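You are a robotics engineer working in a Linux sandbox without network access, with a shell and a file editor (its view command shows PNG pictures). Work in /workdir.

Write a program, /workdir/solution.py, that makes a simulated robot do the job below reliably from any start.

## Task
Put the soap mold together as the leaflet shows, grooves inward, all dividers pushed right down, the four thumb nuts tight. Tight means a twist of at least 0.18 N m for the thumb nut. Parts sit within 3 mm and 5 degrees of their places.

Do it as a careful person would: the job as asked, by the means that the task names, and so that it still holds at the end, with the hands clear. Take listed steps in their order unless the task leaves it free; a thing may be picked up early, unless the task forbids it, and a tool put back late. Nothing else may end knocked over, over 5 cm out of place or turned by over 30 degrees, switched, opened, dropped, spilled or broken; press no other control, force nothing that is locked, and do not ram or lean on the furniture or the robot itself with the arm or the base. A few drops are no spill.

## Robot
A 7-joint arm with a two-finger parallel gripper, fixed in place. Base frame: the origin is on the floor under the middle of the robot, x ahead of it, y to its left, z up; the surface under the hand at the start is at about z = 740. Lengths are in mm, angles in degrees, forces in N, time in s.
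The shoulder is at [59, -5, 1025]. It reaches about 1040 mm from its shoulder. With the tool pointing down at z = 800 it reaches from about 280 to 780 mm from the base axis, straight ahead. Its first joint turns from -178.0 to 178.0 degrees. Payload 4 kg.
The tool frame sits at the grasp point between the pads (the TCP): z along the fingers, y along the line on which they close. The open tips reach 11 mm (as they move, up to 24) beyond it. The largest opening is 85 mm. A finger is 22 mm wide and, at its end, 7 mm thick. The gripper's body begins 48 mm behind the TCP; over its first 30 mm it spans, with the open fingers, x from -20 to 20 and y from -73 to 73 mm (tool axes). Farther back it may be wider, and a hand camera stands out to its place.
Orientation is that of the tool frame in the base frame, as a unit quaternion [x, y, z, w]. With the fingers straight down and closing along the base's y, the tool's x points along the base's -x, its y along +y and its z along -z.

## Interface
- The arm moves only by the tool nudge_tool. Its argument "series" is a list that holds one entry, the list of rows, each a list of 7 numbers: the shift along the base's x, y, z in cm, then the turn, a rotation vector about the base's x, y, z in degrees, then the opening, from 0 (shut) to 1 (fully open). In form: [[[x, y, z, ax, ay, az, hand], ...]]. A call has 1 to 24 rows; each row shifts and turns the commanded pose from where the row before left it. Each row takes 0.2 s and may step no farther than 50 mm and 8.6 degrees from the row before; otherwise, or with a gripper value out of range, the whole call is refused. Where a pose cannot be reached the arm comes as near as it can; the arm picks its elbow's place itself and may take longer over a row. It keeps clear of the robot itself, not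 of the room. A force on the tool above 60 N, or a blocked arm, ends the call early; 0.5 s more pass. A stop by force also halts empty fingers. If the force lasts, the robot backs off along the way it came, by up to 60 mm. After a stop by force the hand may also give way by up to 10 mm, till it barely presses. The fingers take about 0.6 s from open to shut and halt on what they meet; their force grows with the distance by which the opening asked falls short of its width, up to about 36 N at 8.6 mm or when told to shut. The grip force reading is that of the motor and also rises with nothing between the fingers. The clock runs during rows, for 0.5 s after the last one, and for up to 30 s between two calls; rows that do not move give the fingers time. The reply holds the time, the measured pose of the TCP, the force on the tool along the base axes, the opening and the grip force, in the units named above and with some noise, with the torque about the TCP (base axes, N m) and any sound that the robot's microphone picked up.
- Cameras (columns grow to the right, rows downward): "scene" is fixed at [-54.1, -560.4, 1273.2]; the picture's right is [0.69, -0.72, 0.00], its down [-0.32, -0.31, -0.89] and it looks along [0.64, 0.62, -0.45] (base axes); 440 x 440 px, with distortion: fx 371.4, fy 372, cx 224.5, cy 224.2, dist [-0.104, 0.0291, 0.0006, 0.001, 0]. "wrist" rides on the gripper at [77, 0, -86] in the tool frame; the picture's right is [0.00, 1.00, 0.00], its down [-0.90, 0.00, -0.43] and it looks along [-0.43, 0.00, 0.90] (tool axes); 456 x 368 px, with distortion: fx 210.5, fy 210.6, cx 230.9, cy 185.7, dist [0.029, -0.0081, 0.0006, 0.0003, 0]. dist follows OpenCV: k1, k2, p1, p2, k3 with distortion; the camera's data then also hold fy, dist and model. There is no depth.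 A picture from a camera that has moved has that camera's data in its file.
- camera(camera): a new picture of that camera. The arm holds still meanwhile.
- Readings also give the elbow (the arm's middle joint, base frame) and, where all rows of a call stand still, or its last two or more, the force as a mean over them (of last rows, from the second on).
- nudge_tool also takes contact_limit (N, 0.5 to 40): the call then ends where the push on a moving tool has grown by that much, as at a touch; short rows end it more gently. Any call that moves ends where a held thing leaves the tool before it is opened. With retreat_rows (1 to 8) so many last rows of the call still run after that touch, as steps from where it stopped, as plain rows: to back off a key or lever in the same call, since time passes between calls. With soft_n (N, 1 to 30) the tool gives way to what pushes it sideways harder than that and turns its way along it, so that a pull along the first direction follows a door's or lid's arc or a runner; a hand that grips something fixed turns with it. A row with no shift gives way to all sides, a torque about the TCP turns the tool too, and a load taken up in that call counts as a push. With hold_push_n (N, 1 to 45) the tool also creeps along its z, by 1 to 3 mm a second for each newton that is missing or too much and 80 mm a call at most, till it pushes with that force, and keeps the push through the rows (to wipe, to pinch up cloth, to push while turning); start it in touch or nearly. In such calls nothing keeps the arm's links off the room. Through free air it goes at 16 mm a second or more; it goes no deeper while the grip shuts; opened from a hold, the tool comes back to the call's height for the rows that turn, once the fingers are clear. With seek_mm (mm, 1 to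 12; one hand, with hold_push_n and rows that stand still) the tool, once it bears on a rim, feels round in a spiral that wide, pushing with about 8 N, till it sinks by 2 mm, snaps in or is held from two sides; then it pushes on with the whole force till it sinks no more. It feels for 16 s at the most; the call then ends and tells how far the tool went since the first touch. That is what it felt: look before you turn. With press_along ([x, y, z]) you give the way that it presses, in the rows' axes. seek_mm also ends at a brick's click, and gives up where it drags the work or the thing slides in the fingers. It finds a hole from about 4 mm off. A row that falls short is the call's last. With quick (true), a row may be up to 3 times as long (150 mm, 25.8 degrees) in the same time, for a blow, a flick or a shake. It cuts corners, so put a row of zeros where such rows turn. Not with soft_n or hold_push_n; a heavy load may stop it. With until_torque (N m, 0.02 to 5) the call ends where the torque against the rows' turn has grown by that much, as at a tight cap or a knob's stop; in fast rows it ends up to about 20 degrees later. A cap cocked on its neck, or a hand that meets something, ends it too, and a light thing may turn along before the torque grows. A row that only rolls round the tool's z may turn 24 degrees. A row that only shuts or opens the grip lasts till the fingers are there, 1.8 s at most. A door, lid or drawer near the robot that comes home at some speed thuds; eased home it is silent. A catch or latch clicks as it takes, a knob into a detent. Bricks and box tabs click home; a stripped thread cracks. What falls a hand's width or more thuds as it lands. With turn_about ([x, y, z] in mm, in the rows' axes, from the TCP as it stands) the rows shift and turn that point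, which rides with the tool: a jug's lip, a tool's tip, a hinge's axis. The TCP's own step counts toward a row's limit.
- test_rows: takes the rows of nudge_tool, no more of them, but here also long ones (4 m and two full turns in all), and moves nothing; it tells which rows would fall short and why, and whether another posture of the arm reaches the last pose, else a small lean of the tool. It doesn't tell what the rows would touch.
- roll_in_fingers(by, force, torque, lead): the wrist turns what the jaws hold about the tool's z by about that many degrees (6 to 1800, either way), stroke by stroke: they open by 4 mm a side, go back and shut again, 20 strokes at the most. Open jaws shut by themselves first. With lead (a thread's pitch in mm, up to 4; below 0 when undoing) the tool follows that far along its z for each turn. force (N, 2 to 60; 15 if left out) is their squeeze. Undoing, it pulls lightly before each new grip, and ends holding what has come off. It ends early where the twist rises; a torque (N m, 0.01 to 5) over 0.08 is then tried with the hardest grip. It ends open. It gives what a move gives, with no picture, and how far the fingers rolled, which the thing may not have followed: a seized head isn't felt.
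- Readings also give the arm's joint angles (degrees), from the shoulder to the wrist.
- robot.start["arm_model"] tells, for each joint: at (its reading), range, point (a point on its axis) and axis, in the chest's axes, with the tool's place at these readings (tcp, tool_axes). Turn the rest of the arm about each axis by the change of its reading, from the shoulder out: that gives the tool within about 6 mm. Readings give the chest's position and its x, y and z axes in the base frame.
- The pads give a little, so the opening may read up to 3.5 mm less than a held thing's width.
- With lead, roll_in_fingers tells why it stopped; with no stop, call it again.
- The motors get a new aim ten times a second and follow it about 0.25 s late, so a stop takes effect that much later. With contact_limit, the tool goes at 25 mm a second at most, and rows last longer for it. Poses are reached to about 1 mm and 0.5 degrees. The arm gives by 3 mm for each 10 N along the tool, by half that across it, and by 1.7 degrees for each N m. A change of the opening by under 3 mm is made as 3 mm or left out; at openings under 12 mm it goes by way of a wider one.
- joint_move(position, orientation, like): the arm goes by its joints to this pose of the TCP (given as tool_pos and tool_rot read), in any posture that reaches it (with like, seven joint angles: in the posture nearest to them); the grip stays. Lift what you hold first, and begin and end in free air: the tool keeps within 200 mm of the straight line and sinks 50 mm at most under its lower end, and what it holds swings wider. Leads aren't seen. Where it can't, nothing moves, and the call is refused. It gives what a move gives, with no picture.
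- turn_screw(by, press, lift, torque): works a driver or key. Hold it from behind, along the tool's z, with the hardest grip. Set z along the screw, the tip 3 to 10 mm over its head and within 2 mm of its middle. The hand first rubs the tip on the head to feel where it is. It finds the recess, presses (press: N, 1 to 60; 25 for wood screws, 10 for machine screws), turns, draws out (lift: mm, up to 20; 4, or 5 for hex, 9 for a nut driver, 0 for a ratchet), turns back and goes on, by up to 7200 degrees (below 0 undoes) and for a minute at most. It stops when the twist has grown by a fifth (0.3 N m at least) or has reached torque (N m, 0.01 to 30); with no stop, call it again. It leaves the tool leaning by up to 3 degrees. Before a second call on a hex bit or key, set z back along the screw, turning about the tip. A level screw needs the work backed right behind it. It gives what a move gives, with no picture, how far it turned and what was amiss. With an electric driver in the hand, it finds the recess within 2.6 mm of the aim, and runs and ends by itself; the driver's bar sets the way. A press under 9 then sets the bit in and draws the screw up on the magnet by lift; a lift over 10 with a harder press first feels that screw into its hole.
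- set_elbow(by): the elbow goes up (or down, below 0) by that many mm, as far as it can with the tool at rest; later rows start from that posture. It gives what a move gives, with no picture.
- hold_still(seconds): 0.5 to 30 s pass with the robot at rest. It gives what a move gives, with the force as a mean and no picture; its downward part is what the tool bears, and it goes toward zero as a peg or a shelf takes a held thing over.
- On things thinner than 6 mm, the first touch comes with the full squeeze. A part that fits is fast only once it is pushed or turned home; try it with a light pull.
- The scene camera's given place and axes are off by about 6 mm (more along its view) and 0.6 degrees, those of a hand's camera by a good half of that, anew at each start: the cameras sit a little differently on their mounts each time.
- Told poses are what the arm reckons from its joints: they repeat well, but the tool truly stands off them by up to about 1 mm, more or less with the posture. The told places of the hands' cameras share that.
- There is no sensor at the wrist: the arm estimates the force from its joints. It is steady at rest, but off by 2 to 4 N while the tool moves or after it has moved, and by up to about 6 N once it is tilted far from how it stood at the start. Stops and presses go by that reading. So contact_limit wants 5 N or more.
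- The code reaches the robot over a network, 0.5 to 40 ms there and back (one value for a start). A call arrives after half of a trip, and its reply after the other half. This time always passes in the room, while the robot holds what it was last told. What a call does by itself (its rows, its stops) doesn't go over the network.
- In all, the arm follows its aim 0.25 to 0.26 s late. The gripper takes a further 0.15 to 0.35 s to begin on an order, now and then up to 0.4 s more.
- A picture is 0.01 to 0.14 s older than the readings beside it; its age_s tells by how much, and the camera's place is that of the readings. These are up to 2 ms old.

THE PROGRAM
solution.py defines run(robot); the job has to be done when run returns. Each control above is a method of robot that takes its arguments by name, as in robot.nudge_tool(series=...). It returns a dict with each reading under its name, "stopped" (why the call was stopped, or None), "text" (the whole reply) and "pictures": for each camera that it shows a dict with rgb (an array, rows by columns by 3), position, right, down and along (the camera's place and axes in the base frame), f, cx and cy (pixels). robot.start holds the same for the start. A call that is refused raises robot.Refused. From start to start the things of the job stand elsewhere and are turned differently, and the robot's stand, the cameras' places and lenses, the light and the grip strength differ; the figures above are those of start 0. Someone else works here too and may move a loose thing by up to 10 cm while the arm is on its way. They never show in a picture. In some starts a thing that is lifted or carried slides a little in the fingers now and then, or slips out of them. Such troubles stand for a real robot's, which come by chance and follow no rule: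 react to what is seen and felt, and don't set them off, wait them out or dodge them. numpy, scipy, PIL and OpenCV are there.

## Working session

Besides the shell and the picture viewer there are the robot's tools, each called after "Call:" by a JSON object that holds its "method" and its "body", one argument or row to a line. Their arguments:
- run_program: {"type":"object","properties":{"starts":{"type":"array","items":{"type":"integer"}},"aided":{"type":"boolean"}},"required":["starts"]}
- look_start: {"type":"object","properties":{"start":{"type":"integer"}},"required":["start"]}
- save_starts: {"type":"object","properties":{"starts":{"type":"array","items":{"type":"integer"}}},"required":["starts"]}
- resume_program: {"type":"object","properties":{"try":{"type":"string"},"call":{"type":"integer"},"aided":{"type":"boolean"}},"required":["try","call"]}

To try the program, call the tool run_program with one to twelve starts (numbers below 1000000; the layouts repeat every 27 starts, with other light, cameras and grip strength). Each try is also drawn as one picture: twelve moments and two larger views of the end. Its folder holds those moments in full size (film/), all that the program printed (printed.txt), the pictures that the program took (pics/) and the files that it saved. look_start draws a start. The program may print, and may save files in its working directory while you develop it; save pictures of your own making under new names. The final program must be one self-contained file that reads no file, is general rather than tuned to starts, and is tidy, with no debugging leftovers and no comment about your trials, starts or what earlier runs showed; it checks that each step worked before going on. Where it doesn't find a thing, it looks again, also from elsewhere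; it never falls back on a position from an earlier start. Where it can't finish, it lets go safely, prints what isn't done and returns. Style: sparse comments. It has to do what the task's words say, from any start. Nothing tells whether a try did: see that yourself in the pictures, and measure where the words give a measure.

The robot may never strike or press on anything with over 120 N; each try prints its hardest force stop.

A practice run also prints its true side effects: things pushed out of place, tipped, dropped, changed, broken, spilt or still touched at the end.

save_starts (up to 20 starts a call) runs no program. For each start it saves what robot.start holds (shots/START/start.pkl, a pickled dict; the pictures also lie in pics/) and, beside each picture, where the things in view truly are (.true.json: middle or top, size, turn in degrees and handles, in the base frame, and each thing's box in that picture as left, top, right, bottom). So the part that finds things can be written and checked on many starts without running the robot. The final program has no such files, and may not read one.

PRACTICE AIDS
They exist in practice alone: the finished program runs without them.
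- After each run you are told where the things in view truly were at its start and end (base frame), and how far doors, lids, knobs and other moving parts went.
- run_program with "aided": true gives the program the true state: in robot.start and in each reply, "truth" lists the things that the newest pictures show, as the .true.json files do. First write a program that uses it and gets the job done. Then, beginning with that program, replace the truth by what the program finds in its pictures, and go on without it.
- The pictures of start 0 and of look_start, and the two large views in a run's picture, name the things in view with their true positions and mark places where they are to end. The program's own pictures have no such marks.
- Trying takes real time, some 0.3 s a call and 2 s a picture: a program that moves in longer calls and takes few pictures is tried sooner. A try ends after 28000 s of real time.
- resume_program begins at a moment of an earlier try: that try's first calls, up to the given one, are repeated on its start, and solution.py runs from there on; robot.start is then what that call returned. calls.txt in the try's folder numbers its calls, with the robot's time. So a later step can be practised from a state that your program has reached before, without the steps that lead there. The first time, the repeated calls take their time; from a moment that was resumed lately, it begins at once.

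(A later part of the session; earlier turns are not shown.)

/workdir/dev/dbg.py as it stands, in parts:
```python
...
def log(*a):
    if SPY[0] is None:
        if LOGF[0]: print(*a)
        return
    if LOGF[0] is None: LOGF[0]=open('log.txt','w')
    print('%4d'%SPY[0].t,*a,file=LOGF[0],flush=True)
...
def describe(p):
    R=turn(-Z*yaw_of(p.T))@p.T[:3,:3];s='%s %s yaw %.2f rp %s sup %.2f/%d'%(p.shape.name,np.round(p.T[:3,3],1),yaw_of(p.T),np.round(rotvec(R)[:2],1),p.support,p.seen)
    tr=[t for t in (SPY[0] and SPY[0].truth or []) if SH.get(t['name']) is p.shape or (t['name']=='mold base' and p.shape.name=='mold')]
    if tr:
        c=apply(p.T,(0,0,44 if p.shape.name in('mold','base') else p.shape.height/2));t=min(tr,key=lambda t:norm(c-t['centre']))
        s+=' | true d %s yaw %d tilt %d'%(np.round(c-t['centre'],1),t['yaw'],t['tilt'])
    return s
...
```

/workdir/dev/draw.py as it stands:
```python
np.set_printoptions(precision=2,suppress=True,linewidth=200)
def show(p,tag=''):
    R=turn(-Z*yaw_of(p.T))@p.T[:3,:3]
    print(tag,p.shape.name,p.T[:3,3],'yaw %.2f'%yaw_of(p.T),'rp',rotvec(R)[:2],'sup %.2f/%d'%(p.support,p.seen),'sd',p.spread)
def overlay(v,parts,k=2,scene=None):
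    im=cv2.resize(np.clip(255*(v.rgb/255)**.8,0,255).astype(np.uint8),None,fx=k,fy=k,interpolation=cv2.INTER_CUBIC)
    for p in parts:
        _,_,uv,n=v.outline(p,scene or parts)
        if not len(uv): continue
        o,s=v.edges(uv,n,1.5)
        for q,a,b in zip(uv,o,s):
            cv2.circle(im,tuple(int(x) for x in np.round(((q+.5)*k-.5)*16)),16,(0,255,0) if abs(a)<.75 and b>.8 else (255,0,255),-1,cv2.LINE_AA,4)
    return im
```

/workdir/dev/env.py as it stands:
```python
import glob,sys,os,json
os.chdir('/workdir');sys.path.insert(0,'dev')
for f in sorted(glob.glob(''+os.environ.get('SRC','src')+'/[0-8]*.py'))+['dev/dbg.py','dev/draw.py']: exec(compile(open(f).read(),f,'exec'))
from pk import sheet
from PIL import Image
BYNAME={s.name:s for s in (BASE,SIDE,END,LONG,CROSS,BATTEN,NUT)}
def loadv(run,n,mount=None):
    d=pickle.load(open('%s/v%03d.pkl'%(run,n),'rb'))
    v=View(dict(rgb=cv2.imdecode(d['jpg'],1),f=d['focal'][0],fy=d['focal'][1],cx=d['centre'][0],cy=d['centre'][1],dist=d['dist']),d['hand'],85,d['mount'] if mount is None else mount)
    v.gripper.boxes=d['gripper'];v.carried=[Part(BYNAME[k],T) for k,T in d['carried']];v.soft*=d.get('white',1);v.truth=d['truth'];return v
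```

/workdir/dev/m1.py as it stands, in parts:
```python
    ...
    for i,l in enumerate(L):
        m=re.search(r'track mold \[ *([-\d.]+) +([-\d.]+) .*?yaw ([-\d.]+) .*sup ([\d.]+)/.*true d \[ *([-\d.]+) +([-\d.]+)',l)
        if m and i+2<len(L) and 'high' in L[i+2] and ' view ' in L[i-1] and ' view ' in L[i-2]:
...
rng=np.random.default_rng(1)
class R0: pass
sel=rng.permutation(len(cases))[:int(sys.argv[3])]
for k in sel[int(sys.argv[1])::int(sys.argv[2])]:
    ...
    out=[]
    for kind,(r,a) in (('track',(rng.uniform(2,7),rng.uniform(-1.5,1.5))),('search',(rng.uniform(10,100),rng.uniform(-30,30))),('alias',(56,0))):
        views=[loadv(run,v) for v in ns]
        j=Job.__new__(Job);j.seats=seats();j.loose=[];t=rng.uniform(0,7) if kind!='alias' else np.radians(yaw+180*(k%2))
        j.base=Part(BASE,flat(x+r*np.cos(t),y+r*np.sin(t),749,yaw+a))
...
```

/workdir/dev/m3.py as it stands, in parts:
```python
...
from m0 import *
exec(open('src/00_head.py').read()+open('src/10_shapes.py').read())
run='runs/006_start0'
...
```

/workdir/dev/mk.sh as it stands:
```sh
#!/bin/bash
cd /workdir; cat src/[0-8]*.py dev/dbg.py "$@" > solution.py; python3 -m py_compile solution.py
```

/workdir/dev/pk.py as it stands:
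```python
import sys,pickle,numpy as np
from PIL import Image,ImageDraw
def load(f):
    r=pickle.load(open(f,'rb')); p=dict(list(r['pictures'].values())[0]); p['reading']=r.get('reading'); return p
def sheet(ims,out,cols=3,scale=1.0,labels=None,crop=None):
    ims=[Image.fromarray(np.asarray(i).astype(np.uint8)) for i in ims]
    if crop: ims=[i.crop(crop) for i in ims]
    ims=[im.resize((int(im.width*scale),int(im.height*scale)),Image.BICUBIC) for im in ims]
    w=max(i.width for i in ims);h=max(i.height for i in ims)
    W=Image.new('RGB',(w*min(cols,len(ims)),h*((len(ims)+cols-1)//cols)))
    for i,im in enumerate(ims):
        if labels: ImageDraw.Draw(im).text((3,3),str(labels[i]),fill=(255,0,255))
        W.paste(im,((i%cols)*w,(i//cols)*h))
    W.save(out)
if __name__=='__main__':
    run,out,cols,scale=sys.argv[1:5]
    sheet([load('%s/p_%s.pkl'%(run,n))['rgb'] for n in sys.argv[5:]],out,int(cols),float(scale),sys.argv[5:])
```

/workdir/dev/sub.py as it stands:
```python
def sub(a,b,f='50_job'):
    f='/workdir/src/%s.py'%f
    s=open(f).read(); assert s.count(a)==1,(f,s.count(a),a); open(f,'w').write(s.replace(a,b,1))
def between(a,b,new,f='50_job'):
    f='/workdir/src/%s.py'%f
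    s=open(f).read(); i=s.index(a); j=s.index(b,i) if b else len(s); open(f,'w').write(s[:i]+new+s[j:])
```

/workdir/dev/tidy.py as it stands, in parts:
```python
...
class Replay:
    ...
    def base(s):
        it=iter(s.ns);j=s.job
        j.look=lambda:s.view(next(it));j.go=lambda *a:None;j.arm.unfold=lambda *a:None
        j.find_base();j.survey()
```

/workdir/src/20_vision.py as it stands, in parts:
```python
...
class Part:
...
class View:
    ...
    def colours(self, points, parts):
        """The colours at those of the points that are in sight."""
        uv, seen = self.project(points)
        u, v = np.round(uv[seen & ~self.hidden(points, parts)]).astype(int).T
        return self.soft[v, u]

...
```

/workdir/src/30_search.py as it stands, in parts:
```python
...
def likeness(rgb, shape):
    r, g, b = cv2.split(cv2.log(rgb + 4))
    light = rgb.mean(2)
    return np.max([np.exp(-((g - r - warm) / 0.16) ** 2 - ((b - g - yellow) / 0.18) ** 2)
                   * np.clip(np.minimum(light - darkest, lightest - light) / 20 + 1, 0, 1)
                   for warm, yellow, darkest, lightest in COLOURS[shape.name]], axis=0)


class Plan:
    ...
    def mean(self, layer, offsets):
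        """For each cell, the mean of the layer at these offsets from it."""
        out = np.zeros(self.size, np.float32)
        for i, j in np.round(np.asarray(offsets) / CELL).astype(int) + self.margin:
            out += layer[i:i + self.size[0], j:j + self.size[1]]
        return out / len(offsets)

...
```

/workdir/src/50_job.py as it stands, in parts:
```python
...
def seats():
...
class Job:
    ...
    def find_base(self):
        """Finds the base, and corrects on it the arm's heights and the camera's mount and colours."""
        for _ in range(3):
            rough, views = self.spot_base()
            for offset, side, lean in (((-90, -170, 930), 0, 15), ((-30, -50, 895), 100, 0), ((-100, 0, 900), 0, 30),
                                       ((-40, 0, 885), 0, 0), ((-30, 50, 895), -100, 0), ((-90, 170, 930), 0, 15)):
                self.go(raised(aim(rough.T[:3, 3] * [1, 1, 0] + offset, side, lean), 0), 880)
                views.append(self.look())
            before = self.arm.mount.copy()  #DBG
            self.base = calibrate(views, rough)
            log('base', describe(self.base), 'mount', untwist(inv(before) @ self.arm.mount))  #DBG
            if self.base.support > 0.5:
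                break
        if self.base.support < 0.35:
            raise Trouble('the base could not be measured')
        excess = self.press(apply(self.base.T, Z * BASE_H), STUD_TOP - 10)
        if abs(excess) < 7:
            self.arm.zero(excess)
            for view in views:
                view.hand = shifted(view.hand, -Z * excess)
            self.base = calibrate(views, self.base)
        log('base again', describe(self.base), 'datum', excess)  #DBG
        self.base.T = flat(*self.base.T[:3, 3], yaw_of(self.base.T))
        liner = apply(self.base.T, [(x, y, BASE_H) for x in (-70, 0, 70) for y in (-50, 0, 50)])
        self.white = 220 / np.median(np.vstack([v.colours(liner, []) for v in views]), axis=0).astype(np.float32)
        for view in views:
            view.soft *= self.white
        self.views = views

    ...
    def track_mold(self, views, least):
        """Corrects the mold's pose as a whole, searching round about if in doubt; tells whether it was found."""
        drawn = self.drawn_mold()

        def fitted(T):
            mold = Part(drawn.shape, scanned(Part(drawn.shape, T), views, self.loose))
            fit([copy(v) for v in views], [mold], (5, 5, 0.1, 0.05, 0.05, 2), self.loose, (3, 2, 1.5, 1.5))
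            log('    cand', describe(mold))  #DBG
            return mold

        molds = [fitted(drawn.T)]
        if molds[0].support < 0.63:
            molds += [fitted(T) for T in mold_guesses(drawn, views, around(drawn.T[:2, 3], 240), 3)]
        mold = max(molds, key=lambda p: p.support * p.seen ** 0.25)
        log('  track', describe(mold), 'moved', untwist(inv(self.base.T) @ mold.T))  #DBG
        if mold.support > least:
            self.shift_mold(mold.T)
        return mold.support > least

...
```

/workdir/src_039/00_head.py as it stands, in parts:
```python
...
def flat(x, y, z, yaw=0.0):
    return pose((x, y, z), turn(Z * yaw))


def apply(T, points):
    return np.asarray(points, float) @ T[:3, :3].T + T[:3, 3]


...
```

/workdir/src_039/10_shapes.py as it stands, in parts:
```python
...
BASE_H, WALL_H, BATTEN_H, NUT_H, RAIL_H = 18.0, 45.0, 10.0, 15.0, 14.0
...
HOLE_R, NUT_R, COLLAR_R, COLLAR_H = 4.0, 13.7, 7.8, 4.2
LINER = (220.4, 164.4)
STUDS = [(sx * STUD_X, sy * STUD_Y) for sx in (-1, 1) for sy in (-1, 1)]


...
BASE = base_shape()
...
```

```bash
cd /workdir && cat > /tmp/b.py <<'E'
exec(open('/workdir/dev/env.py').read())
LOGF[0]=True
run='runs/037_start520'
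print([l[:200] for l in open(run+'/log.txt') if 'track mold' in l][:2])
for sg in (1,-1):
    views=[loadv(run,v) for v in (18,19)]
    t=[t for t in views[0].truth if t['name']=='mold base'][0];print(t['centre'],t['yaw'])
    j=Job.__new__(Job);j.seats=seats();j.loose=[]
    j.base=Part(BASE,flat(t['centre'][0],t['centre'][1]+56*sg,749,t['yaw']))
    j.track_mold(views,.5)
sheet([overlay(v,[j.base],1) for v in views],'v/a.png',2,1.3)
E
python /tmp/b.py
```

```text
['  83   track mold [650.6 196.  749.1] yaw -89.96 rp [-0.  0.] sup 0.69/694 | true d [ 0.6 -0.   0.1] yaw -90 tilt 0 moved [-0.06 -0.15  0.12 -0.    0.01  0.07]\n', ' 177   track mold [650.1 196.4 749.2] yaw -89.74 rp [ 0. -0.] sup 0.79/966 | true d [0.1 0.4 0.2] yaw -90 tilt 0 moved [-0.37 -0.34  0.13  0.01 -0.    0.22]\n']
[650.0, 196.0, 793.0] -90.0
    cand mold [650.5 242.6 749. ] yaw -90.23 rp [-0.  0.] sup 0.35/708
    cand mold [650.3 195.9 749. ] yaw -89.98 rp [-0.  0.] sup 0.66/694
    cand mold [669.8 195.9 749. ] yaw -90.04 rp [0. 0.] sup 0.64/715
    cand mold [650.1 235.5 749. ] yaw -90.05 rp [-0.  0.] sup 0.46/721
  track mold [650.3 195.9 749. ] yaw -89.98 rp [-0.  0.] sup 0.66/694 moved [56.11  0.26  0.02 -0.03  0.03  0.02]
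[650.0, 196.0, 793.0] -90.0
    cand mold [650.8 142.5 749. ] yaw -89.59 rp [-0. -0.] sup 0.36/642
    cand mold [650.3 195.9 749. ] yaw -89.98 rp [-0.  0.] sup 0.66/694
    cand mold [669.8 195.9 749. ] yaw -90.04 rp [0. 0.] sup 0.64/715
    cand mold [650.2 156.9 749.1] yaw -89.91 rp [-0. -0.] sup 0.51/663
  track mold [650.3 195.9 749. ] yaw -89.98 rp [-0.  0.] sup 0.66/694 moved [-55.89   0.26   0.02  -0.03   0.03   0.02]
```

View /workdir/v/a.png

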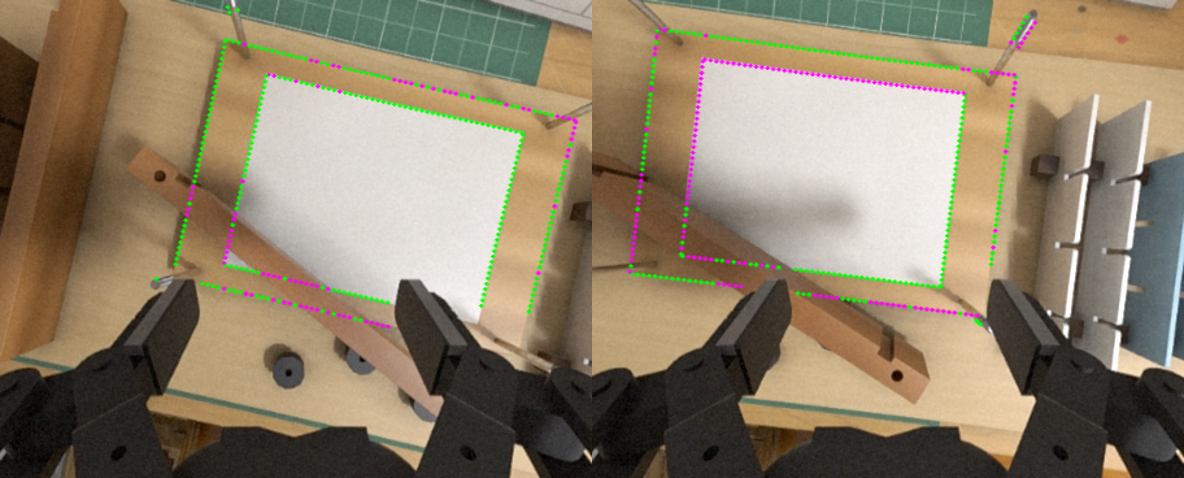

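```bash
cd /workdir && cat > /tmp/e.py <<'E'
exec(open('/workdir/dev/sub.py').read())
sub('''            log('    cand', describe(mold))  #DBG
            return mold

        molds = [fitted(drawn.T)]
''','''            colours = np.vstack([v.colours(apply(mold.T, LINER_SPOTS), [mold]) for v in views] + [self.white])
            mold.merit = mold.support * mold.seen ** 0.25 * (1 + 0.5 * likeness(colours[None], BASE).mean())
            log('    cand', describe(mold), '%.2f' % mold.merit)  #DBG
            return mold

        molds = [fitted(drawn.T)]
''')
sub('''        mold = max(molds, key=lambda p: p.support * p.seen ** 0.25)
''','''        mold = max(molds, key=lambda p: p.merit * (1.05 if p is molds[0] else 1))
''')
sub('''        liner = apply(self.base.T, [(x, y, BASE_H) for x in (-70, 0, 70) for y in (-50, 0, 50)])
''','''        liner = apply(self.base.T, LINER_SPOTS * (0.7, 0.7, 1))
''')
sub('''LINER = (220.4, 164.4)
''','''LINER = (220.4, 164.4)
LINER_SPOTS = np.array([(x, y, BASE_H) for x in (-102, -34, 34, 102) for y in (-75, 0, 75)])
''','10_shapes')
E
python /tmp/e.py; sed -i 's/j.loose=\[\];t=/j.loose=[];j.white=np.ones(3,np.float32);t=/' dev/m1.py; sed -i 's/j.loose=\[\]$/j.loose=[];j.white=np.ones(3,np.float32)/' /tmp/b.py; python /tmp/b.py | cut -c1-150
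python - <<'E'
s=open('/workdir/dev/m1.py').read()
s=s.replace("sel=rng.permutation","if len(sys.argv)>4: cases=[c for c in cases if c[3]<int(sys.argv[4])]\nsel=rng.permutation")
s=s.replace("('alias',(56,0))","('alias',(56,0)),('across',(20,0))").replace("if kind!='alias' else np.radians(yaw+180*(k%2))","if kind in('track','search') else np.radians(yaw+180*(k%2)+90*(kind=='across'))")
open('/workdir/dev/m1.py','w').write(s)
E
(python dev/m1.py 0 1 70 3 > /tmp/m0.txt 2>&1 &) ; python dev/m1.py 0 1 22 > /tmp/m1.txt 2>&1; sleep 15; for f in 0 1; do cat /tmp/m$f.txt | grep -o "\(track\|search\|alias\|across\) . [a-zA-Z]*" | sort | uniq -c; done; grep -h "LOST\|WRONG\|rror" /tmp/m[01].txt
```

```text
['  83   track mold [650.6 196.  749.1] yaw -89.96 rp [-0.  0.] sup 0.69/694 | true d [ 0.6 -0.   0.1] yaw -90 tilt 0 moved [-0.06 -0.15  0.12 -0.    
[650.0, 196.0, 793.0] -90.0
    cand mold [650.5 242.6 749. ] yaw -90.23 rp [-0.  0.] sup 0.35/708 2.36
    cand mold [650.3 195.9 749. ] yaw -89.98 rp [-0.  0.] sup 0.66/694 4.68
    cand mold [669.8 195.9 749. ] yaw -90.04 rp [0. 0.] sup 0.64/715 4.12
    cand mold [650.1 235.5 749. ] yaw -90.05 rp [-0.  0.] sup 0.46/721 3.06
  track mold [650.3 195.9 749. ] yaw -89.98 rp [-0.  0.] sup 0.66/694 moved [56.11  0.26  0.02 -0.03  0.03  0.02]
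[650.0, 196.0, 793.0] -90.0
    cand mold [650.8 142.5 749. ] yaw -89.59 rp [-0. -0.] sup 0.36/642 2.44
    cand mold [650.3 195.9 749. ] yaw -89.98 rp [-0.  0.] sup 0.66/694 4.68
    cand mold [669.8 195.9 749. ] yaw -90.04 rp [0. 0.] sup 0.64/715 4.12
    cand mold [650.2 156.9 749.1] yaw -89.91 rp [-0. -0.] sup 0.51/663 3.41
  track mold [650.3 195.9 749. ] yaw -89.98 rp [-0.  0.] sup 0.66/694 moved [-55.89   0.26   0.02  -0.03   0.03   0.02]
Still running in the background as job /tmp/bash_jobs.1000/bd55eda2e53c (pid 19455).
```

```bash
tail -14 /tmp/bash_jobs.1000/bd55eda2e53c/stdout; cd /workdir; wc -l /tmp/m[01].txt; cat dev/ev.sh
```

```text
    cand mold [650.3 195.9 749. ] yaw -89.98 rp [-0.  0.] sup 0.66/694 4.68
    cand mold [669.8 195.9 749. ] yaw -90.04 rp [0. 0.] sup 0.64/715 4.12
    cand mold [650.2 156.9 749.1] yaw -89.91 rp [-0. -0.] sup 0.51/663 3.41
  track mold [650.3 195.9 749. ] yaw -89.98 rp [-0.  0.] sup 0.66/694 moved [-55.89   0.26   0.02  -0.03   0.03   0.02]
     62 across t ok
     62 alias t ok
     62 search t ok
     62 track t ok
      1 across t WRONG
     21 across t ok
     22 alias t ok
     22 search t ok
     22 track t ok
037_start520 [18, 19] 0 sup 0.69 | track t ok err 0.6 0.2s | search t ok err 0.7 1.6s | alias t ok err 0.5 1.6s | across t WRONG err 19.8 0.2s
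   63 /tmp/m0.txt
   22 /tmp/m1.txt
   85 total
#!/bin/bash
cd /workdir; for d in runs/$1_start${2:-*}; do echo "--- $d"; grep -vE "TEXT (taken|joints|stopped|stops)|twist at the wrist" $d/log.txt | grep -E "RETRY|TROUBLE|FAILED|PRESS [^n]|REGRIP|screwed.*False|SOUND|STOP|SHORT|TEXT|INJECT|DROPPED|READY|PUSH|SHAKE|DRAG|rock [1-9]|MISGRIP|HOOKED" | sed -E "s/\{'name': '[a-z ]*', //; s/'size': \[[^]]*\], //; s/ +/ /g" | cut -c1-${W:-120} | head -${N:-14}; done
```

```bash
cd /workdir && cat > /tmp/e.py <<'E'
exec(open('/workdir/dev/sub.py').read())
sub('''        if molds[0].support < 0.63:
''','''        if molds[0].support < 0.63 or len(self.placed) < 2:
''')
E
python /tmp/e.py; dev/mk.sh; rm -rf src_042; cp -r src src_042
```

```text
(no output)
```

Call:
{"method": "run_program", "body": {
  "starts": [51,57,578,579,580,581,582,583],
  "aided": true
}}

```text
start 51: the program ran to its end; ended at 1966 s after 890 calls; force stops 0; side effects: none; picture: runs/042_start51/film.png
truly, at the start (base frame, mm): mold base middle [713.0, 68.0, 793.0], turned -90.0 degrees; grooved side middle [678.0, 268.0, 771.0], turned -180.0 degrees; mold end middle [678.0, 378.0, 771.0], turned -180.0 degrees; long divider middle [678.0, -132.0, 771.0], turned 0.0 degrees; clamp batten middle [757.0, 558.0, 745.0], turned -87.0 degrees; grooved side middle [642.0, 338.0, 771.0], turned -4.0 degrees; mold end middle [678.0, 423.0, 771.0], turned 0.0 degrees; long divider middle [678.0, -170.0, 771.0], turned 0.0 degrees; clamp batten middle [675.0, -396.0, 752.0], turned 51.0 degrees; cross divider middle [678.0, -208.0, 771.0], turned 0.0 degrees; cross divider middle [678.0, -246.0, 771.0], turned 0.0 degrees; cross divider middle [678.0, -284.0, 771.0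], turned 0.0 degrees; thumb nut middle [480.0, 185.0, 747.0], turned -57.0 degrees; thumb nut middle [565.0, 111.0, 756.0], turned 82.0 degrees; thumb nut middle [544.0, 8.0, 756.0], turned 21.0 degrees; thumb nut middle [484.0, -23.0, 747.0], turned -91.0 degrees
truly, at the end (base frame, mm): mold base middle [642.0, 67.0, 793.0], turned -89.0 degrees; grooved side middle [549.0, 66.0, 789.0], turned -89.0 degrees; mold end middle [640.0, 183.0, 789.0], turned -179.0 degrees; long divider middle [669.0, 68.0, 789.0], turned 91.0 degrees; clamp batten middle [640.0, 196.0, 817.0], turned -89.0 degrees; grooved side middle [735.0, 70.0, 789.0], turned 91.0 degrees; mold end middle [644.0, -48.0, 789.0], turned 1.0 degrees; long divider middle [613.0, 67.0, 789.0], turned 91.0 degrees; clamp batten middle [643.0, -61.0, 817.0], turned 91.0 degrees; cross divider middle [642.0, 68.0, 789.0], turned 1.0 degrees; cross divider middle [641.0, 123.0, 789.0], turned 1.0 degrees; cross divider middle [642.0, 11.0, 789.0], turned 1.0 degrees; thumb nut middle [732.0, 198.0, 829.0], turned -60.0 degrees; thumb nut middle [548.0, 195.0, 829.0], turned 118.0 degrees; thumb nut middle [736.0, -60.0, 829.0], turned -33.0 degrees; thumb nut middle [552.0, -63.0, 829.0], turned -147.0 degrees
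The mold is assembled and its four nuts are tight.

start 57: the program ran to its end; ended at 2521 s after 1217 calls; force stops 0; side effects: none; picture: runs/042_start57/film.png
truly, at the start (base frame, mm): mold base middle [655.0, 132.0, 793.0], turned -92.0 degrees; grooved side middle [626.0, 333.0, 771.0], turned 178.0 degrees; mold end middle [629.0, 443.0, 771.0], turned 178.0 degrees; long divider middle [614.0, -67.0, 771.0], turned -2.0 degrees; clamp batten middle [611.0, 621.0, 745.0], turned -90.0 degrees; grooved side middle [628.0, 388.0, 771.0], turned -2.0 degrees; mold end middle [631.0, 488.0, 771.0], turned -2.0 degrees; long divider middle [613.0, -105.0, 771.0], turned -2.0 degrees; clamp batten middle [607.0, -279.0, 754.0], turned -92.0 degrees; cross divider middle [611.0, -143.0, 771.0], turned -2.0 degrees; cross divider middle [610.0, -181.0, 771.0], turned -2.0 degrees; cross divider middle [609.0, -219.0, 771.0], turned -2.0 degrees; thumb nut middle [528.0, 254.0, 756.0], turned -175.0 degrees; thumb nut middle [463.0, 205.0, 756.0], turned 62.0 degrees; thumb nut middle [474.0, 147.0, 756.0], turned -97.0 degrees; thumb nut middle [492.0, 32.0, 756.0], turned -92.0 degrees
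truly, at the end (base frame, mm): mold base middle [601.0, 114.0, 793.0], turned -89.0 degrees; grooved side middle [508.0, 112.0, 789.0], turned -89.0 degrees; mold end middle [598.0, 228.0, 789.0], turned -179.0 degrees; long divider middle [628.0, 115.0, 789.0], turned 91.0 degrees; clamp batten middle [598.0, 244.0, 817.0], turned -89.0 degrees; grooved side middle [694.0, 116.0, 789.0], turned 91.0 degrees; mold end middle [602.0, -2.0, 789.0], turned 1.0 degrees; long divider middle [572.0, 113.0, 789.0], turned 91.0 degrees; clamp batten middle [604.0, -15.0, 817.0], turned -89.0 degrees; cross divider middle [600.0, 114.0, 789.0], turned 1.0 degrees; cross divider middle [599.0, 170.0, 789.0], turned 1.0 degrees; cross divider middle [601.0, 58.0, 789.0], turned 1.0 degrees; thumb nut middle [691.0, 245.0, 829.0], turned 155.0 degrees; thumb nut middle [507.0, 241.0, 829.0], turned 45.0 degrees; thumb nut middle [512.0, -16.0, 829.0], turned -148.0 degrees; thumb nut middle [696.0, -13.0, 829.0], turned -105.0 degrees
The mold is assembled and its four nuts are tight.

start 578: the program ran to its end; ended at 1993 s after 919 calls; force stops 0; side effects: none; picture: runs/042_start578/film.png
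truly, at the start (base frame, mm): mold base middle [711.0, 103.0, 793.0], turned -89.0 degrees; grooved side middle [672.0, 302.0, 771.0], turned -179.0 degrees; mold end middle [670.0, 412.0, 771.0], turned -179.0 degrees; long divider middle [679.0, -98.0, 771.0], turned 1.0 degrees; clamp batten middle [633.0, 517.0, 754.0], turned -91.0 degrees; grooved side middle [671.0, 357.0, 771.0], turned 1.0 degrees; mold end middle [670.0, 457.0, 771.0], turned 1.0 degrees; long divider middle [680.0, -136.0, 771.0], turned 1.0 degrees; clamp batten middle [654.0, -394.0, 751.0], turned -27.0 degrees; cross divider middle [680.0, -174.0, 771.0], turned 1.0 degrees; cross divider middle [681.0, -212.0, 771.0], turned 1.0 degrees; cross divider middle [682.0, -250.0, 771.0], turned 1.0 degrees; thumb nut middle [518.0, 197.0, 756.0], turned 110.0 degrees; thumb nut middle [550.0, 135.0, 756.0], turned -89.0 degrees; thumb nut middle [482.0, 97.0, 747.0], turned 158.0 degrees; thumb nut middle [537.0, 53.0, 756.0], turned -96.0 degrees
truly, at the end (base frame, mm): mold base middle [631.0, 99.0, 793.0], turned -88.0 degrees; grooved side middle [538.0, 96.0, 789.0], turned -88.0 degrees; mold end middle [628.0, 214.0, 789.0], turned -178.0 degrees; long divider middle [660.0, 99.0, 789.0], turned 92.0 degrees; clamp batten middle [626.0, 229.0, 817.0], turned -88.0 degrees; grooved side middle [724.0, 102.0, 789.0], turned 92.0 degrees; mold end middle [635.0, -17.0, 789.0], turned 2.0 degrees; long divider middle [604.0, 97.0, 789.0], turned 92.0 degrees; clamp batten middle [635.0, -30.0, 817.0], turned 91.0 degrees; cross divider middle [632.0, 98.0, 789.0], turned 2.0 degrees; cross divider middle [633.0, 42.0, 789.0], turned 2.0 degrees; cross divider middle [630.0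, 154.0, 789.0], turned 2.0 degrees; thumb nut middle [535.0, 226.0, 829.0], turned 168.0 degrees; thumb nut middle [719.0, 231.0, 829.0], turned -124.0 degrees; thumb nut middle [542.0, -32.0, 829.0], turned 98.0 degrees; thumb nut middle [726.0, -27.0, 829.0], turned -153.0 degrees
The mold is assembled and its four nuts are tight.

start 579: the program ran to its end; ended at 1861 s after 847 calls; force stops 0; side effects: none; picture: runs/042_start579/film.png
truly, at the start (base frame, mm): mold base middle [558.0, 189.0, 793.0], turned -90.0 degrees; grooved side middle [522.0, 389.0, 771.0], turned -180.0 degrees; mold end middle [522.0, 499.0, 771.0], turned -180.0 degrees; long divider middle [523.0, -11.0, 771.0], turned 0.0 degrees; clamp batten middle [437.0, 640.0, 751.0], turned -93.0 degrees; grooved side middle [522.0, 444.0, 771.0], turned 0.0 degrees; mold end middle [522.0, 544.0, 771.0], turned 0.0 degrees; long divider middle [523.0, -49.0, 771.0], turned 0.0 degrees; clamp batten middle [579.0, -233.0, 754.0], turned 89.0 degrees; cross divider middle [524.0, -87.0, 771.0], turned 0.0 degrees; cross divider middle [524.0, -125.0, 771.0], turned 0.0 degrees; cross divider middle [524.0, -163.0, 771.0], turned 0.0 degrees; thumb nut middle [365.0, 265.0, 756.0], turned -29.0 degrees; thumb nut middle [331.0, 208.0, 747.0], turned -156.0 degrees; thumb nut middle [386.0, 143.0, 756.0], turned 99.0 degrees; thumb nut middle [332.0, 136.0, 747.0], turned -7.0 degrees
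truly, at the end (base frame, mm): mold base middle [562.0, 191.0, 793.0], turned -90.0 degrees; grooved side middle [470.0, 190.0, 789.0], turned -90.0 degrees; mold end middle [563.0, 306.0, 789.0], turned -180.0 degrees; long divider middle [591.0, 191.0, 789.0], turned 90.0 degrees; clamp batten middle [562.0, 321.0, 817.0], turned -90.0 degrees; grooved side middle [655.0, 192.0, 789.0], turned 90.0 degrees; mold end middle [563.0, 76.0, 789.0], turned 0.0 degrees; long divider middle [535.0, 191.0, 789.0], turned 90.0 degrees; clamp batten middle [562.0, 61.0, 817.0], turned 90.0 degrees; cross divider middle [563.0, 191.0, 789.0], turned 1.0 degrees; cross divider middle [563.0, 247.0, 789.0], turned 0.0 degrees; cross divider middle [563.0, 135.0, 789.0], turned 0.0 degrees; thumb nut middle [470.0, 320.0, 829.0], turned -24.0 degrees; thumb nut middle [654.0, 320.0, 829.0], turned -166.0 degrees; thumb nut middle [654.0, 62.0, 829.0], turned 71.0 degrees; thumb nut middle [470.0, 62.0, 829.0], turned -37.0 degrees
The mold is assembled and its four nuts are tight.

start 580: the program ran to its end; ended at 1904 s after 876 calls; force stops 0; side effects: none; picture: runs/042_start580/film.png
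truly, at the start (base frame, mm): mold base middle [622.0, 56.0, 793.0], turned 90.0 degrees; grooved side middle [565.0, 246.0, 771.0], turned 180.0 degrees; mold end middle [565.0, 356.0, 771.0], turned 180.0 degrees; long divider middle [565.0, -154.0, 771.0], turned 0.0 degrees; clamp batten middle [565.0, 458.0, 754.0], turned -90.0 degrees; grooved side middle [565.0, 301.0, 771.0], turned 0.0 degrees; mold end middle [565.0, 401.0, 771.0], turned 0.0 degrees; long divider middle [565.0, -192.0, 771.0], turned 0.0 degrees; clamp batten middle [480.0, -402.0, 753.0], turned 54.0 degrees; cross divider middle [565.0, -230.0, 771.0], turned 0.0 degrees; cross divider middle [565.0, -268.0, 771.0], turned 0.0 degrees; cross divider middle [565.0, -306.0, 771.0], turned 0.0 degrees; thumb nut middle [388.0, 176.0, 752.0], turned 97.0 degrees; thumb nut middle [396.0, 88.0, 756.0], turned 74.0 degrees; thumb nut middle [473.0, 1.0, 756.0], turned 89.0 degrees; thumb nut middle [385.0, -36.0, 749.0], turned -15.0 degrees
truly, at the end (base frame, mm): mold base middle [604.0, 54.0, 793.0], turned 90.0 degrees; grooved side middle [511.0, 53.0, 789.0], turned -90.0 degrees; mold end middle [604.0, 167.0, 789.0], turned 180.0 degrees; long divider middle [631.0, 52.0, 789.0], turned 90.0 degrees; clamp batten middle [605.0, 184.0, 817.0], turned -90.0 degrees; grooved side middle [696.0, 52.0, 789.0], turned 90.0 degrees; mold end middle [603.0, -63.0, 789.0], turned 0.0 degrees; long divider middle [575.0, 52.0, 789.0], turned 90.0 degrees; clamp batten middle [602.0, -74.0, 817.0], turned 90.0 degrees; cross divider middle [603.0, 51.0, 789.0], turned 0.0 degrees; cross divider middle [603.0, 107.0, 789.0], turned 0.0 degrees; cross divider middle [603.0, -4.0, 789.0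], turned 0.0 degrees; thumb nut middle [512.0, 183.0, 829.0], turned 122.0 degrees; thumb nut middle [696.0, 182.0, 829.0], turned 39.0 degrees; thumb nut middle [695.0, -76.0, 829.0], turned 38.0 degrees; thumb nut middle [511.0, -75.0, 829.0], turned -81.0 degrees
The mold is assembled and its four nuts are tight.

start 581: the program ran to its end; ended at 1897 s after 863 calls; force stops 0; side effects: none; picture: runs/042_start581/film.png
truly, at the start (base frame, mm): mold base middle [600.0, 46.0, 793.0], turned -90.0 degrees; grooved side middle [537.0, 512.0, 762.0], turned 3.0 degrees; mold end middle [565.0, 356.0, 771.0], turned -180.0 degrees; long divider middle [565.0, -154.0, 771.0], turned 0.0 degrees; clamp batten middle [565.0, 458.0, 754.0], turned -90.0 degrees; grooved side middle [565.0, 301.0, 771.0], turned 0.0 degrees; mold end middle [565.0, 401.0, 771.0], turned 0.0 degrees; long divider middle [565.0, -192.0, 771.0], turned 0.0 degrees; clamp batten middle [628.0, -446.0, 745.0], turned -101.0 degrees; cross divider middle [565.0, -230.0, 771.0], turned 0.0 degrees; cross divider middle [565.0, -268.0, 771.0], turned 0.0 degrees; cross divider middle [565.0, -306.0, 771.0], turned 0.0 degrees; thumb nut middle [462.0, 248.0, 756.0], turned -157.0 degrees; thumb nut middle [380.0, 116.0, 753.0], turned -80.0 degrees; thumb nut middle [412.0, 35.0, 756.0], turned -82.0 degrees; thumb nut middle [421.0, -49.0, 756.0], turned -160.0 degrees
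truly, at the end (base frame, mm): mold base middle [599.0, 47.0, 793.0], turned -91.0 degrees; grooved side middle [692.0, 46.0, 789.0], turned 89.0 degrees; mold end middle [601.0, 163.0, 789.0], turned 179.0 degrees; long divider middle [627.0, 47.0, 789.0], turned 89.0 degrees; clamp batten middle [601.0, 177.0, 817.0], turned -91.0 degrees; grooved side middle [506.0, 50.0, 789.0], turned -91.0 degrees; mold end middle [596.0, -67.0, 789.0], turned -1.0 degrees; long divider middle [571.0, 49.0, 789.0], turned 89.0 degrees; clamp batten middle [596.0, -82.0, 817.0], turned -91.0 degrees; cross divider middle [599.0, 48.0, 789.0], turned -1.0 degrees; cross divider middle [600.0, 104.0, 789.0], turned -1.0 degrees; cross divider middle [597.0, -8.0, 789.0], turned -2.0 degrees; thumb nut middle [510.0, 178.0, 829.0], turned 179.0 degrees; thumb nut middle [693.0, 175.0, 829.0], turned -11.0 degrees; thumb nut middle [505.0, -80.0, 829.0], turned -137.0 degrees; thumb nut middle [689.0, -83.0, 829.0], turned 146.0 degrees
The mold is assembled and its four nuts are tight.

start 582: the program ran to its end; ended at 1919 s after 853 calls; force stops 0; side effects: none; picture: runs/042_start582/film.png
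truly, at the start (base frame, mm): mold base middle [658.0, 50.0, 793.0], turned -90.0 degrees; grooved side middle [590.0, 252.0, 771.0], turned 7.0 degrees; mold end middle [625.0, 360.0, 771.0], turned 180.0 degrees; long divider middle [621.0, -150.0, 771.0], turned 0.0 degrees; clamp batten middle [592.0, 523.0, 750.0], turned 72.0 degrees; grooved side middle [624.0, 305.0, 771.0], turned 0.0 degrees; mold end middle [625.0, 405.0, 771.0], turned 0.0 degrees; long divider middle [621.0, -188.0, 771.0], turned 0.0 degrees; clamp batten middle [526.0, -358.0, 754.0], turned 99.0 degrees; cross divider middle [621.0, -226.0, 771.0], turned 0.0 degrees; cross divider middle [621.0, -264.0, 771.0], turned 0.0 degrees; cross divider middle [620.0, -302.0, 771.0], turned 0.0 degrees; thumb nut middle [431.0, 135.0, 747.0], turned 150.0 degrees; thumb nut middle [475.0, 80.0, 756.0], turned -168.0 degrees; thumb nut middle [523.0, 21.0, 756.0], turned 169.0 degrees; thumb nut middle [487.0, -41.0, 756.0], turned -31.0 degrees
truly, at the end (base frame, mm): mold base middle [639.0, 52.0, 793.0], turned -90.0 degrees; grooved side middle [546.0, 53.0, 789.0], turned -90.0 degrees; mold end middle [638.0, 168.0, 789.0], turned 180.0 degrees; long divider middle [666.0, 52.0, 789.0], turned 90.0 degrees; clamp batten middle [639.0, 182.0, 817.0], turned -90.0 degrees; grooved side middle [732.0, 52.0, 789.0], turned 90.0 degrees; mold end middle [638.0, -63.0, 789.0], turned 0.0 degrees; long divider middle [610.0, 52.0, 789.0], turned 90.0 degrees; clamp batten middle [638.0, -78.0, 817.0], turned 90.0 degrees; cross divider middle [638.0, 52.0, 789.0], turned 0.0 degrees; cross divider middle [638.0, 107.0, 789.0], turned 0.0 degrees; cross divider middle [638.0, -4.0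, 789.0], turned 0.0 degrees; thumb nut middle [547.0, -77.0, 829.0], turned 110.0 degrees; thumb nut middle [547.0, 181.0, 829.0], turned 179.0 degrees; thumb nut middle [731.0, 181.0, 829.0], turned 145.0 degrees; thumb nut middle [731.0, -77.0, 829.0], turned -72.0 degrees
The mold is assembled and its four nuts are tight.

start 583: the program ran to its end; ended at 2058 s after 966 calls; force stops 0; side effects: none; picture: runs/042_start583/film.png
truly, at the start (base frame, mm): mold base middle [700.0, 96.0, 793.0], turned -90.0 degrees; grooved side middle [665.0, 296.0, 771.0], turned 180.0 degrees; mold end middle [665.0, 406.0, 771.0], turned 180.0 degrees; long divider middle [665.0, -104.0, 771.0], turned 0.0 degrees; clamp batten middle [703.0, 528.0, 754.0], turned 111.0 degrees; grooved side middle [665.0, 351.0, 771.0], turned 0.0 degrees; mold end middle [665.0, 451.0, 771.0], turned 0.0 degrees; long divider middle [665.0, -142.0, 771.0], turned 0.0 degrees; clamp batten middle [721.0, -381.0, 752.0], turned -14.0 degrees; cross divider middle [665.0, -180.0, 771.0], turned 0.0 degrees; cross divider middle [665.0, -218.0, 771.0], turned 0.0 degrees; cross divider middle [665.0, -256.0, 771.0], turned 0.0 degrees; thumb nut middle [570.0, 250.0, 756.0], turned -170.0 degrees; thumb nut middle [567.0, 167.0, 756.0], turned -168.0 degrees; thumb nut middle [553.0, 49.0, 756.0], turned -8.0 degrees; thumb nut middle [485.0, -24.0, 750.0], turned -123.0 degrees
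truly, at the end (base frame, mm): mold base middle [631.0, 96.0, 793.0], turned -88.0 degrees; grooved side middle [538.0, 91.0, 789.0], turned -88.0 degrees; mold end middle [625.0, 210.0, 789.0], turned -178.0 degrees; long divider middle [657.0, 96.0, 789.0], turned 92.0 degrees; clamp batten middle [626.0, 225.0, 817.0], turned 92.0 degrees; grooved side middle [724.0, 99.0, 789.0], turned 92.0 degrees; mold end middle [634.0, -20.0, 789.0], turned 2.0 degrees; long divider middle [601.0, 93.0, 789.0], turned 92.0 degrees; clamp batten middle [635.0, -34.0, 817.0], turned 92.0 degrees; cross divider middle [630.0, 94.0, 789.0], turned 3.0 degrees; cross divider middle [627.0, 150.0, 789.0], turned 2.0 degrees; cross divider middle [631.0, 38.0, 789.0], turned 2.0 degrees; thumb nut middle [534.0, 221.0, 829.0], turned 168.0 degrees; thumb nut middle [718.0, 228.0, 829.0], turned 158.0 degrees; thumb nut middle [544.0, -37.0, 829.0], turned -66.0 degrees; thumb nut middle [727.0, -30.0, 829.0], turned -171.0 degrees
The mold is assembled and its four nuts are tight.
```

```bash
cd /workdir; sed -i 's/|PRESS \[^n\]//' dev/ev.sh; N=24 W=170 dev/ev.sh 042; grep -h "base again" runs/042_*/log.txt | sed 's/.*true d/true d/'; for d in runs/042_*; do grep PRESS $d/log.txt | awk '{printf "%s ",$NF}'; echo; done
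```

```text
--- runs/042_start51
 155 DRAG [ -0. -76. -0.]
 161 READY nut [567.2 112.8 748.9] yaw 0.00 rp [0. 0.] sup 0.99/89 | true d [2.2 1.8 0.4] yaw 82 tilt 0 (array([ -0. , 0. , 25.53, 180. , 0. , 0. ]), 42, 0) False
 184 READY nut [547.6 8.5 749. ] yaw 0.00 rp [0. 0.] sup 0.99/85 | true d [3.6 0.5 0.5] yaw 21 tilt 0 (array([ -0. , 0. , 25.53, 180. , 0. , 0. ]), 42, 0) False
 409 FAILED 'centre': [639.0, -33.0, 879.0], 'yaw': 1.0, 'tilt': 0, 'foot_top_z': [856.0, 902.0]} mine [642.44 -32.77 879.04]
--- runs/042_start57
 161 DRAG [ -0. -42. -0.]
 169 READY nut [528.7 253.9 749.1] yaw 0.00 rp [0. 0.] sup 0.94/90 | true d [ 0.7 -0.1 0.6] yaw -175 tilt 0 (array([ -0. , 0. , 25.53, 180. , 0. , 0. ]), 42, 0) False
 193 READY nut [491.9 31.7 749.1] yaw 0.00 rp [-0. 0.] sup 0.95/88 | true d [-0.1 -0.3 0.6] yaw -92 tilt 0 (array([ -0. , -0. , 25.53, -180. , 0. , -0. ]), 42, 0) False
 354 FAILED 'centre': [614.0, 236.0, 878.0], 'yaw': 179.0, 'tilt': 0, 'foot_top_z': [856.0, 901.0]} mine [614.26 235.71 878.68]
 409 FAILED 'centre': [615.0, 236.0, 879.0], 'yaw': 178.0, 'tilt': 0, 'foot_top_z': [856.0, 901.0]} mine [615.32 236.21 878.44]
 411 HOOKED
 416 HOOKED
 421 HOOKED
 451 RETRY the end has its grooves outward 
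 481 RETRY the fingers did not get hold of the end 
 513 RETRY the fingers did not get hold of the end 
 537 RETRY the fingers did not get hold of the end 
 578 RETRY the fingers did not get hold of the end 
 605 RETRY the end is not where it was 
 665 READY end [611.3 293.4 796.8] yaw -0.32 rp [ 93.5 -12.2] sup 0.83/334 | true d [ 0.6 -0. 0.2] yaw 180 tilt 90 (array([ 35. , 17.88, 40.15, 156. , 0. , 0. ]), np.floa
 678 RETRY the fingers did not get hold of the end 
 725 READY end [610.6 328.1 752.7] yaw 1.01 rp [63.7 -0.3] sup 0.84/322 | true d [-0.1 -0.1 -0.3] yaw -179 tilt 114 None False
 725 DRAG [25. 0. 0.]
 758 READY end [612.6 284.9 753.6] yaw 179.93 rp [89.9 0.3] sup 0.91/314 | true d [ 0.6 -0.6 -0.4] yaw 180 tilt 90 (array([ -44.33, 17.9 , 22.54, 0. , 127.41, -127.15]), 
 812 READY end [523.3 173.5 817.4] yaw -149.21 rp [90.1 0.3] sup 0.92/310 | true d [-0.2 -0.2 0.3] yaw -149 tilt 90 (array([ 35. , 17.88, 40.15, 0. , 176.07, -37.42]), np
1045 REGRIP 4.1
1334 RETRY the batten is not where it was 
--- runs/042_start578
 159 DRAG [ -0. -80. -0.]
 166 READY nut [537.5 52.6 749.2] yaw 0.00 rp [0. 0.] sup 0.99/85 | true d [ 0.5 -0.4 0.7] yaw -96 tilt 0 (array([ -0. , 0. , 25.53, 180. , 0. , 0. ]), 42, 0) False
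 193 READY nut [551.2 135.1 749.2] yaw 0.00 rp [0. 0.] sup 0.99/93 | true d [1.2 0.1 0.7] yaw -89 tilt 0 (array([ -0. , 0. , 25.53, 180. , 0. , 0. ]), 42, 0) False
 218 READY nut [518.9 197.7 749.2] yaw 0.00 rp [0. 0.] sup 0.99/96 | true d [0.9 0.7 0.7] yaw 110 tilt 0 (array([ -0. , 0. , 25.53, 180. , 0. , 0. ]), 42, 0) False
 378 FAILED 'centre': [631.0, 201.0, 878.0], 'yaw': -178.0, 'tilt': 0, 'foot_top_z': [856.0, 901.0]} mine [631.81 200.48 878.87]
 650 STOP stopped in row 5: the held thing left the tool; the commanded pose is now the measured one
 650 TEXT heard: thud
 650 RETRY a part slipped out of the fingers 
 666 DROPPED [ 676.96 -170.36 878.59] cross divider [ 683.6 -213.3 750.7] yaw 0.76 rp [-0.7 0.2] sup 0.84/474 | true d [ 0.7 -1. 2.2] yaw 1 tilt 0
--- runs/042_start579
 432 FAILED 'centre': [466.0, 190.0, 879.0], 'yaw': 90.0, 'tilt': 0, 'foot_top_z': [856.0, 901.0]} mine [466.28 190.4 878.29]
 628 READY batten [437.2 640.7 746.2] yaw 178.32 rp [19.4 0.5] sup 0.95/300 | true d [0.2 0.4 0.9] yaw -92 tilt 16 (array([ 11.28, 4.77, 24.98, 7.27, -148.66, 14.51]), np
--- runs/042_start580
 159 DRAG [ -0. -20. -0.]
 167 READY nut [473.1 1.2 749.1] yaw 0.00 rp [-0. 0.] sup 0.99/87 | true d [0.1 0.2 0.6] yaw 89 tilt 0 (array([ -0. , -0. , 25.53, -180. , 0. , -0. ]), 42, 0) False
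--- runs/042_start581
 464 REGRIP 4.1
 693 FAILED 'centre': [601.0, 112.0, 839.0], 'yaw': -90.0, 'tilt': 1, 'foot_top_z': [834.0, 845.0]} mine [599.54 111.66 839.6 ]
--- runs/042_start582
 162 DRAG [ -0. -14. -0.]
 169 READY nut [522.6 21.2 749. ] yaw 0.00 rp [-0. -0.] sup 0.97/83 | true d [-0.4 0.2 0.5] yaw 169 tilt 0 (array([ 0. , -0. , 25.53, -180. , -0. , 0. ]), 42, 0) False
 658 READY batten [591.8 522.4 745. ] yaw 162.37 rp [5.8 2. ] sup 0.91/232 | true d [-0.2 -0.1 -0. ] yaw 72 tilt 7 (array([ 3.12, 2.73, 22.21, -1.17, -169.5 , 13.34]), np
--- runs/042_start583
 156 DRAG [ -0. -70. -0.]
 162 READY nut [570.9 250.3 749.2] yaw 0.00 rp [0. 0.] sup 0.97/90 | true d [0.9 0.3 0.7] yaw -170 tilt 0 (array([ -0. , 0. , 25.53, 180. , 0. , 0. ]), 42, 0) False
 185 READY nut [567.9 167.3 749.3] yaw 0.00 rp [0. 0.] sup 0.97/91 | true d [0.9 0.3 0.8] yaw -168 tilt 0 (array([ -0. , 0. , 25.53, 180. , 0. , 0. ]), 42, 0) False
 209 READY nut [554. 49.2 749.2] yaw 0.00 rp [ 0. -0.] sup 0.99/84 | true d [1. 0.2 0.7] yaw -8 tilt 0 (array([ 0. , 0. , 25.53, 180. , -0. , -0. ]), 42, 0) False
 428 FAILED 'centre': [630.0, -7.0, 878.0], 'yaw': 1.0, 'tilt': 0, 'foot_top_z': [855.0, 901.0]} mine [631.21 -6.99 878.62]
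 430 HOOKED
 435 HOOKED
 815 READY batten [ 721.5 -381.6 747.3] yaw 76.01 rp [ 1.2 -3.6] sup 0.92/262 | true d [0.6 0.1 0.3] yaw -14 tilt 4 (array([ 3.12, 2.73, 22.21, -1.17, -169.5 , 13.34]), n
true d [3.2 1.8 0.1] yaw -90 tilt 0 datum 3.0287933595005825
true d [ 0.4 -0.3 -0. ] yaw -92 tilt 0 datum -0.06432238380148192
true d [ 0.5 -1.   0.1] yaw -89 tilt 0 datum 0.3303378558435952
true d [ 0.1  0.2 -0. ] yaw -90 tilt 0 datum -0.1810602797320371
true d [ 0.2  0.4 -0.1] yaw 90 tilt 0 datum -0.9407756679779595
true d [ 0.2 -0.1 -0.2] yaw -90 tilt 0 datum -0.017850105196430377
true d [-0.1 -0.  -0.1] yaw -90 tilt 0 datum -0.11937280066479161
true d [0.9 0.  0. ] yaw -90 tilt 0 datum -0.024270537774782497
3.03 -0.64 0.07 0.31 -0.63 
-0.06 37.47 -15.43 0.07 0.01 0.05 0.13 
0.33 -0.25 -0.02 -0.11 -0.28 
-0.18 0.08 -0.03 -0.21 -0.01 
-0.94 0.35 -0.05 0.09 -0.35 0.00 0.19 
-0.02 -0.36 -0.30 -0.32 -0.50 
-0.12 -0.00 -0.18 -0.04 0.21 
-0.02 0.20 0.09 -0.15 0.00 
```

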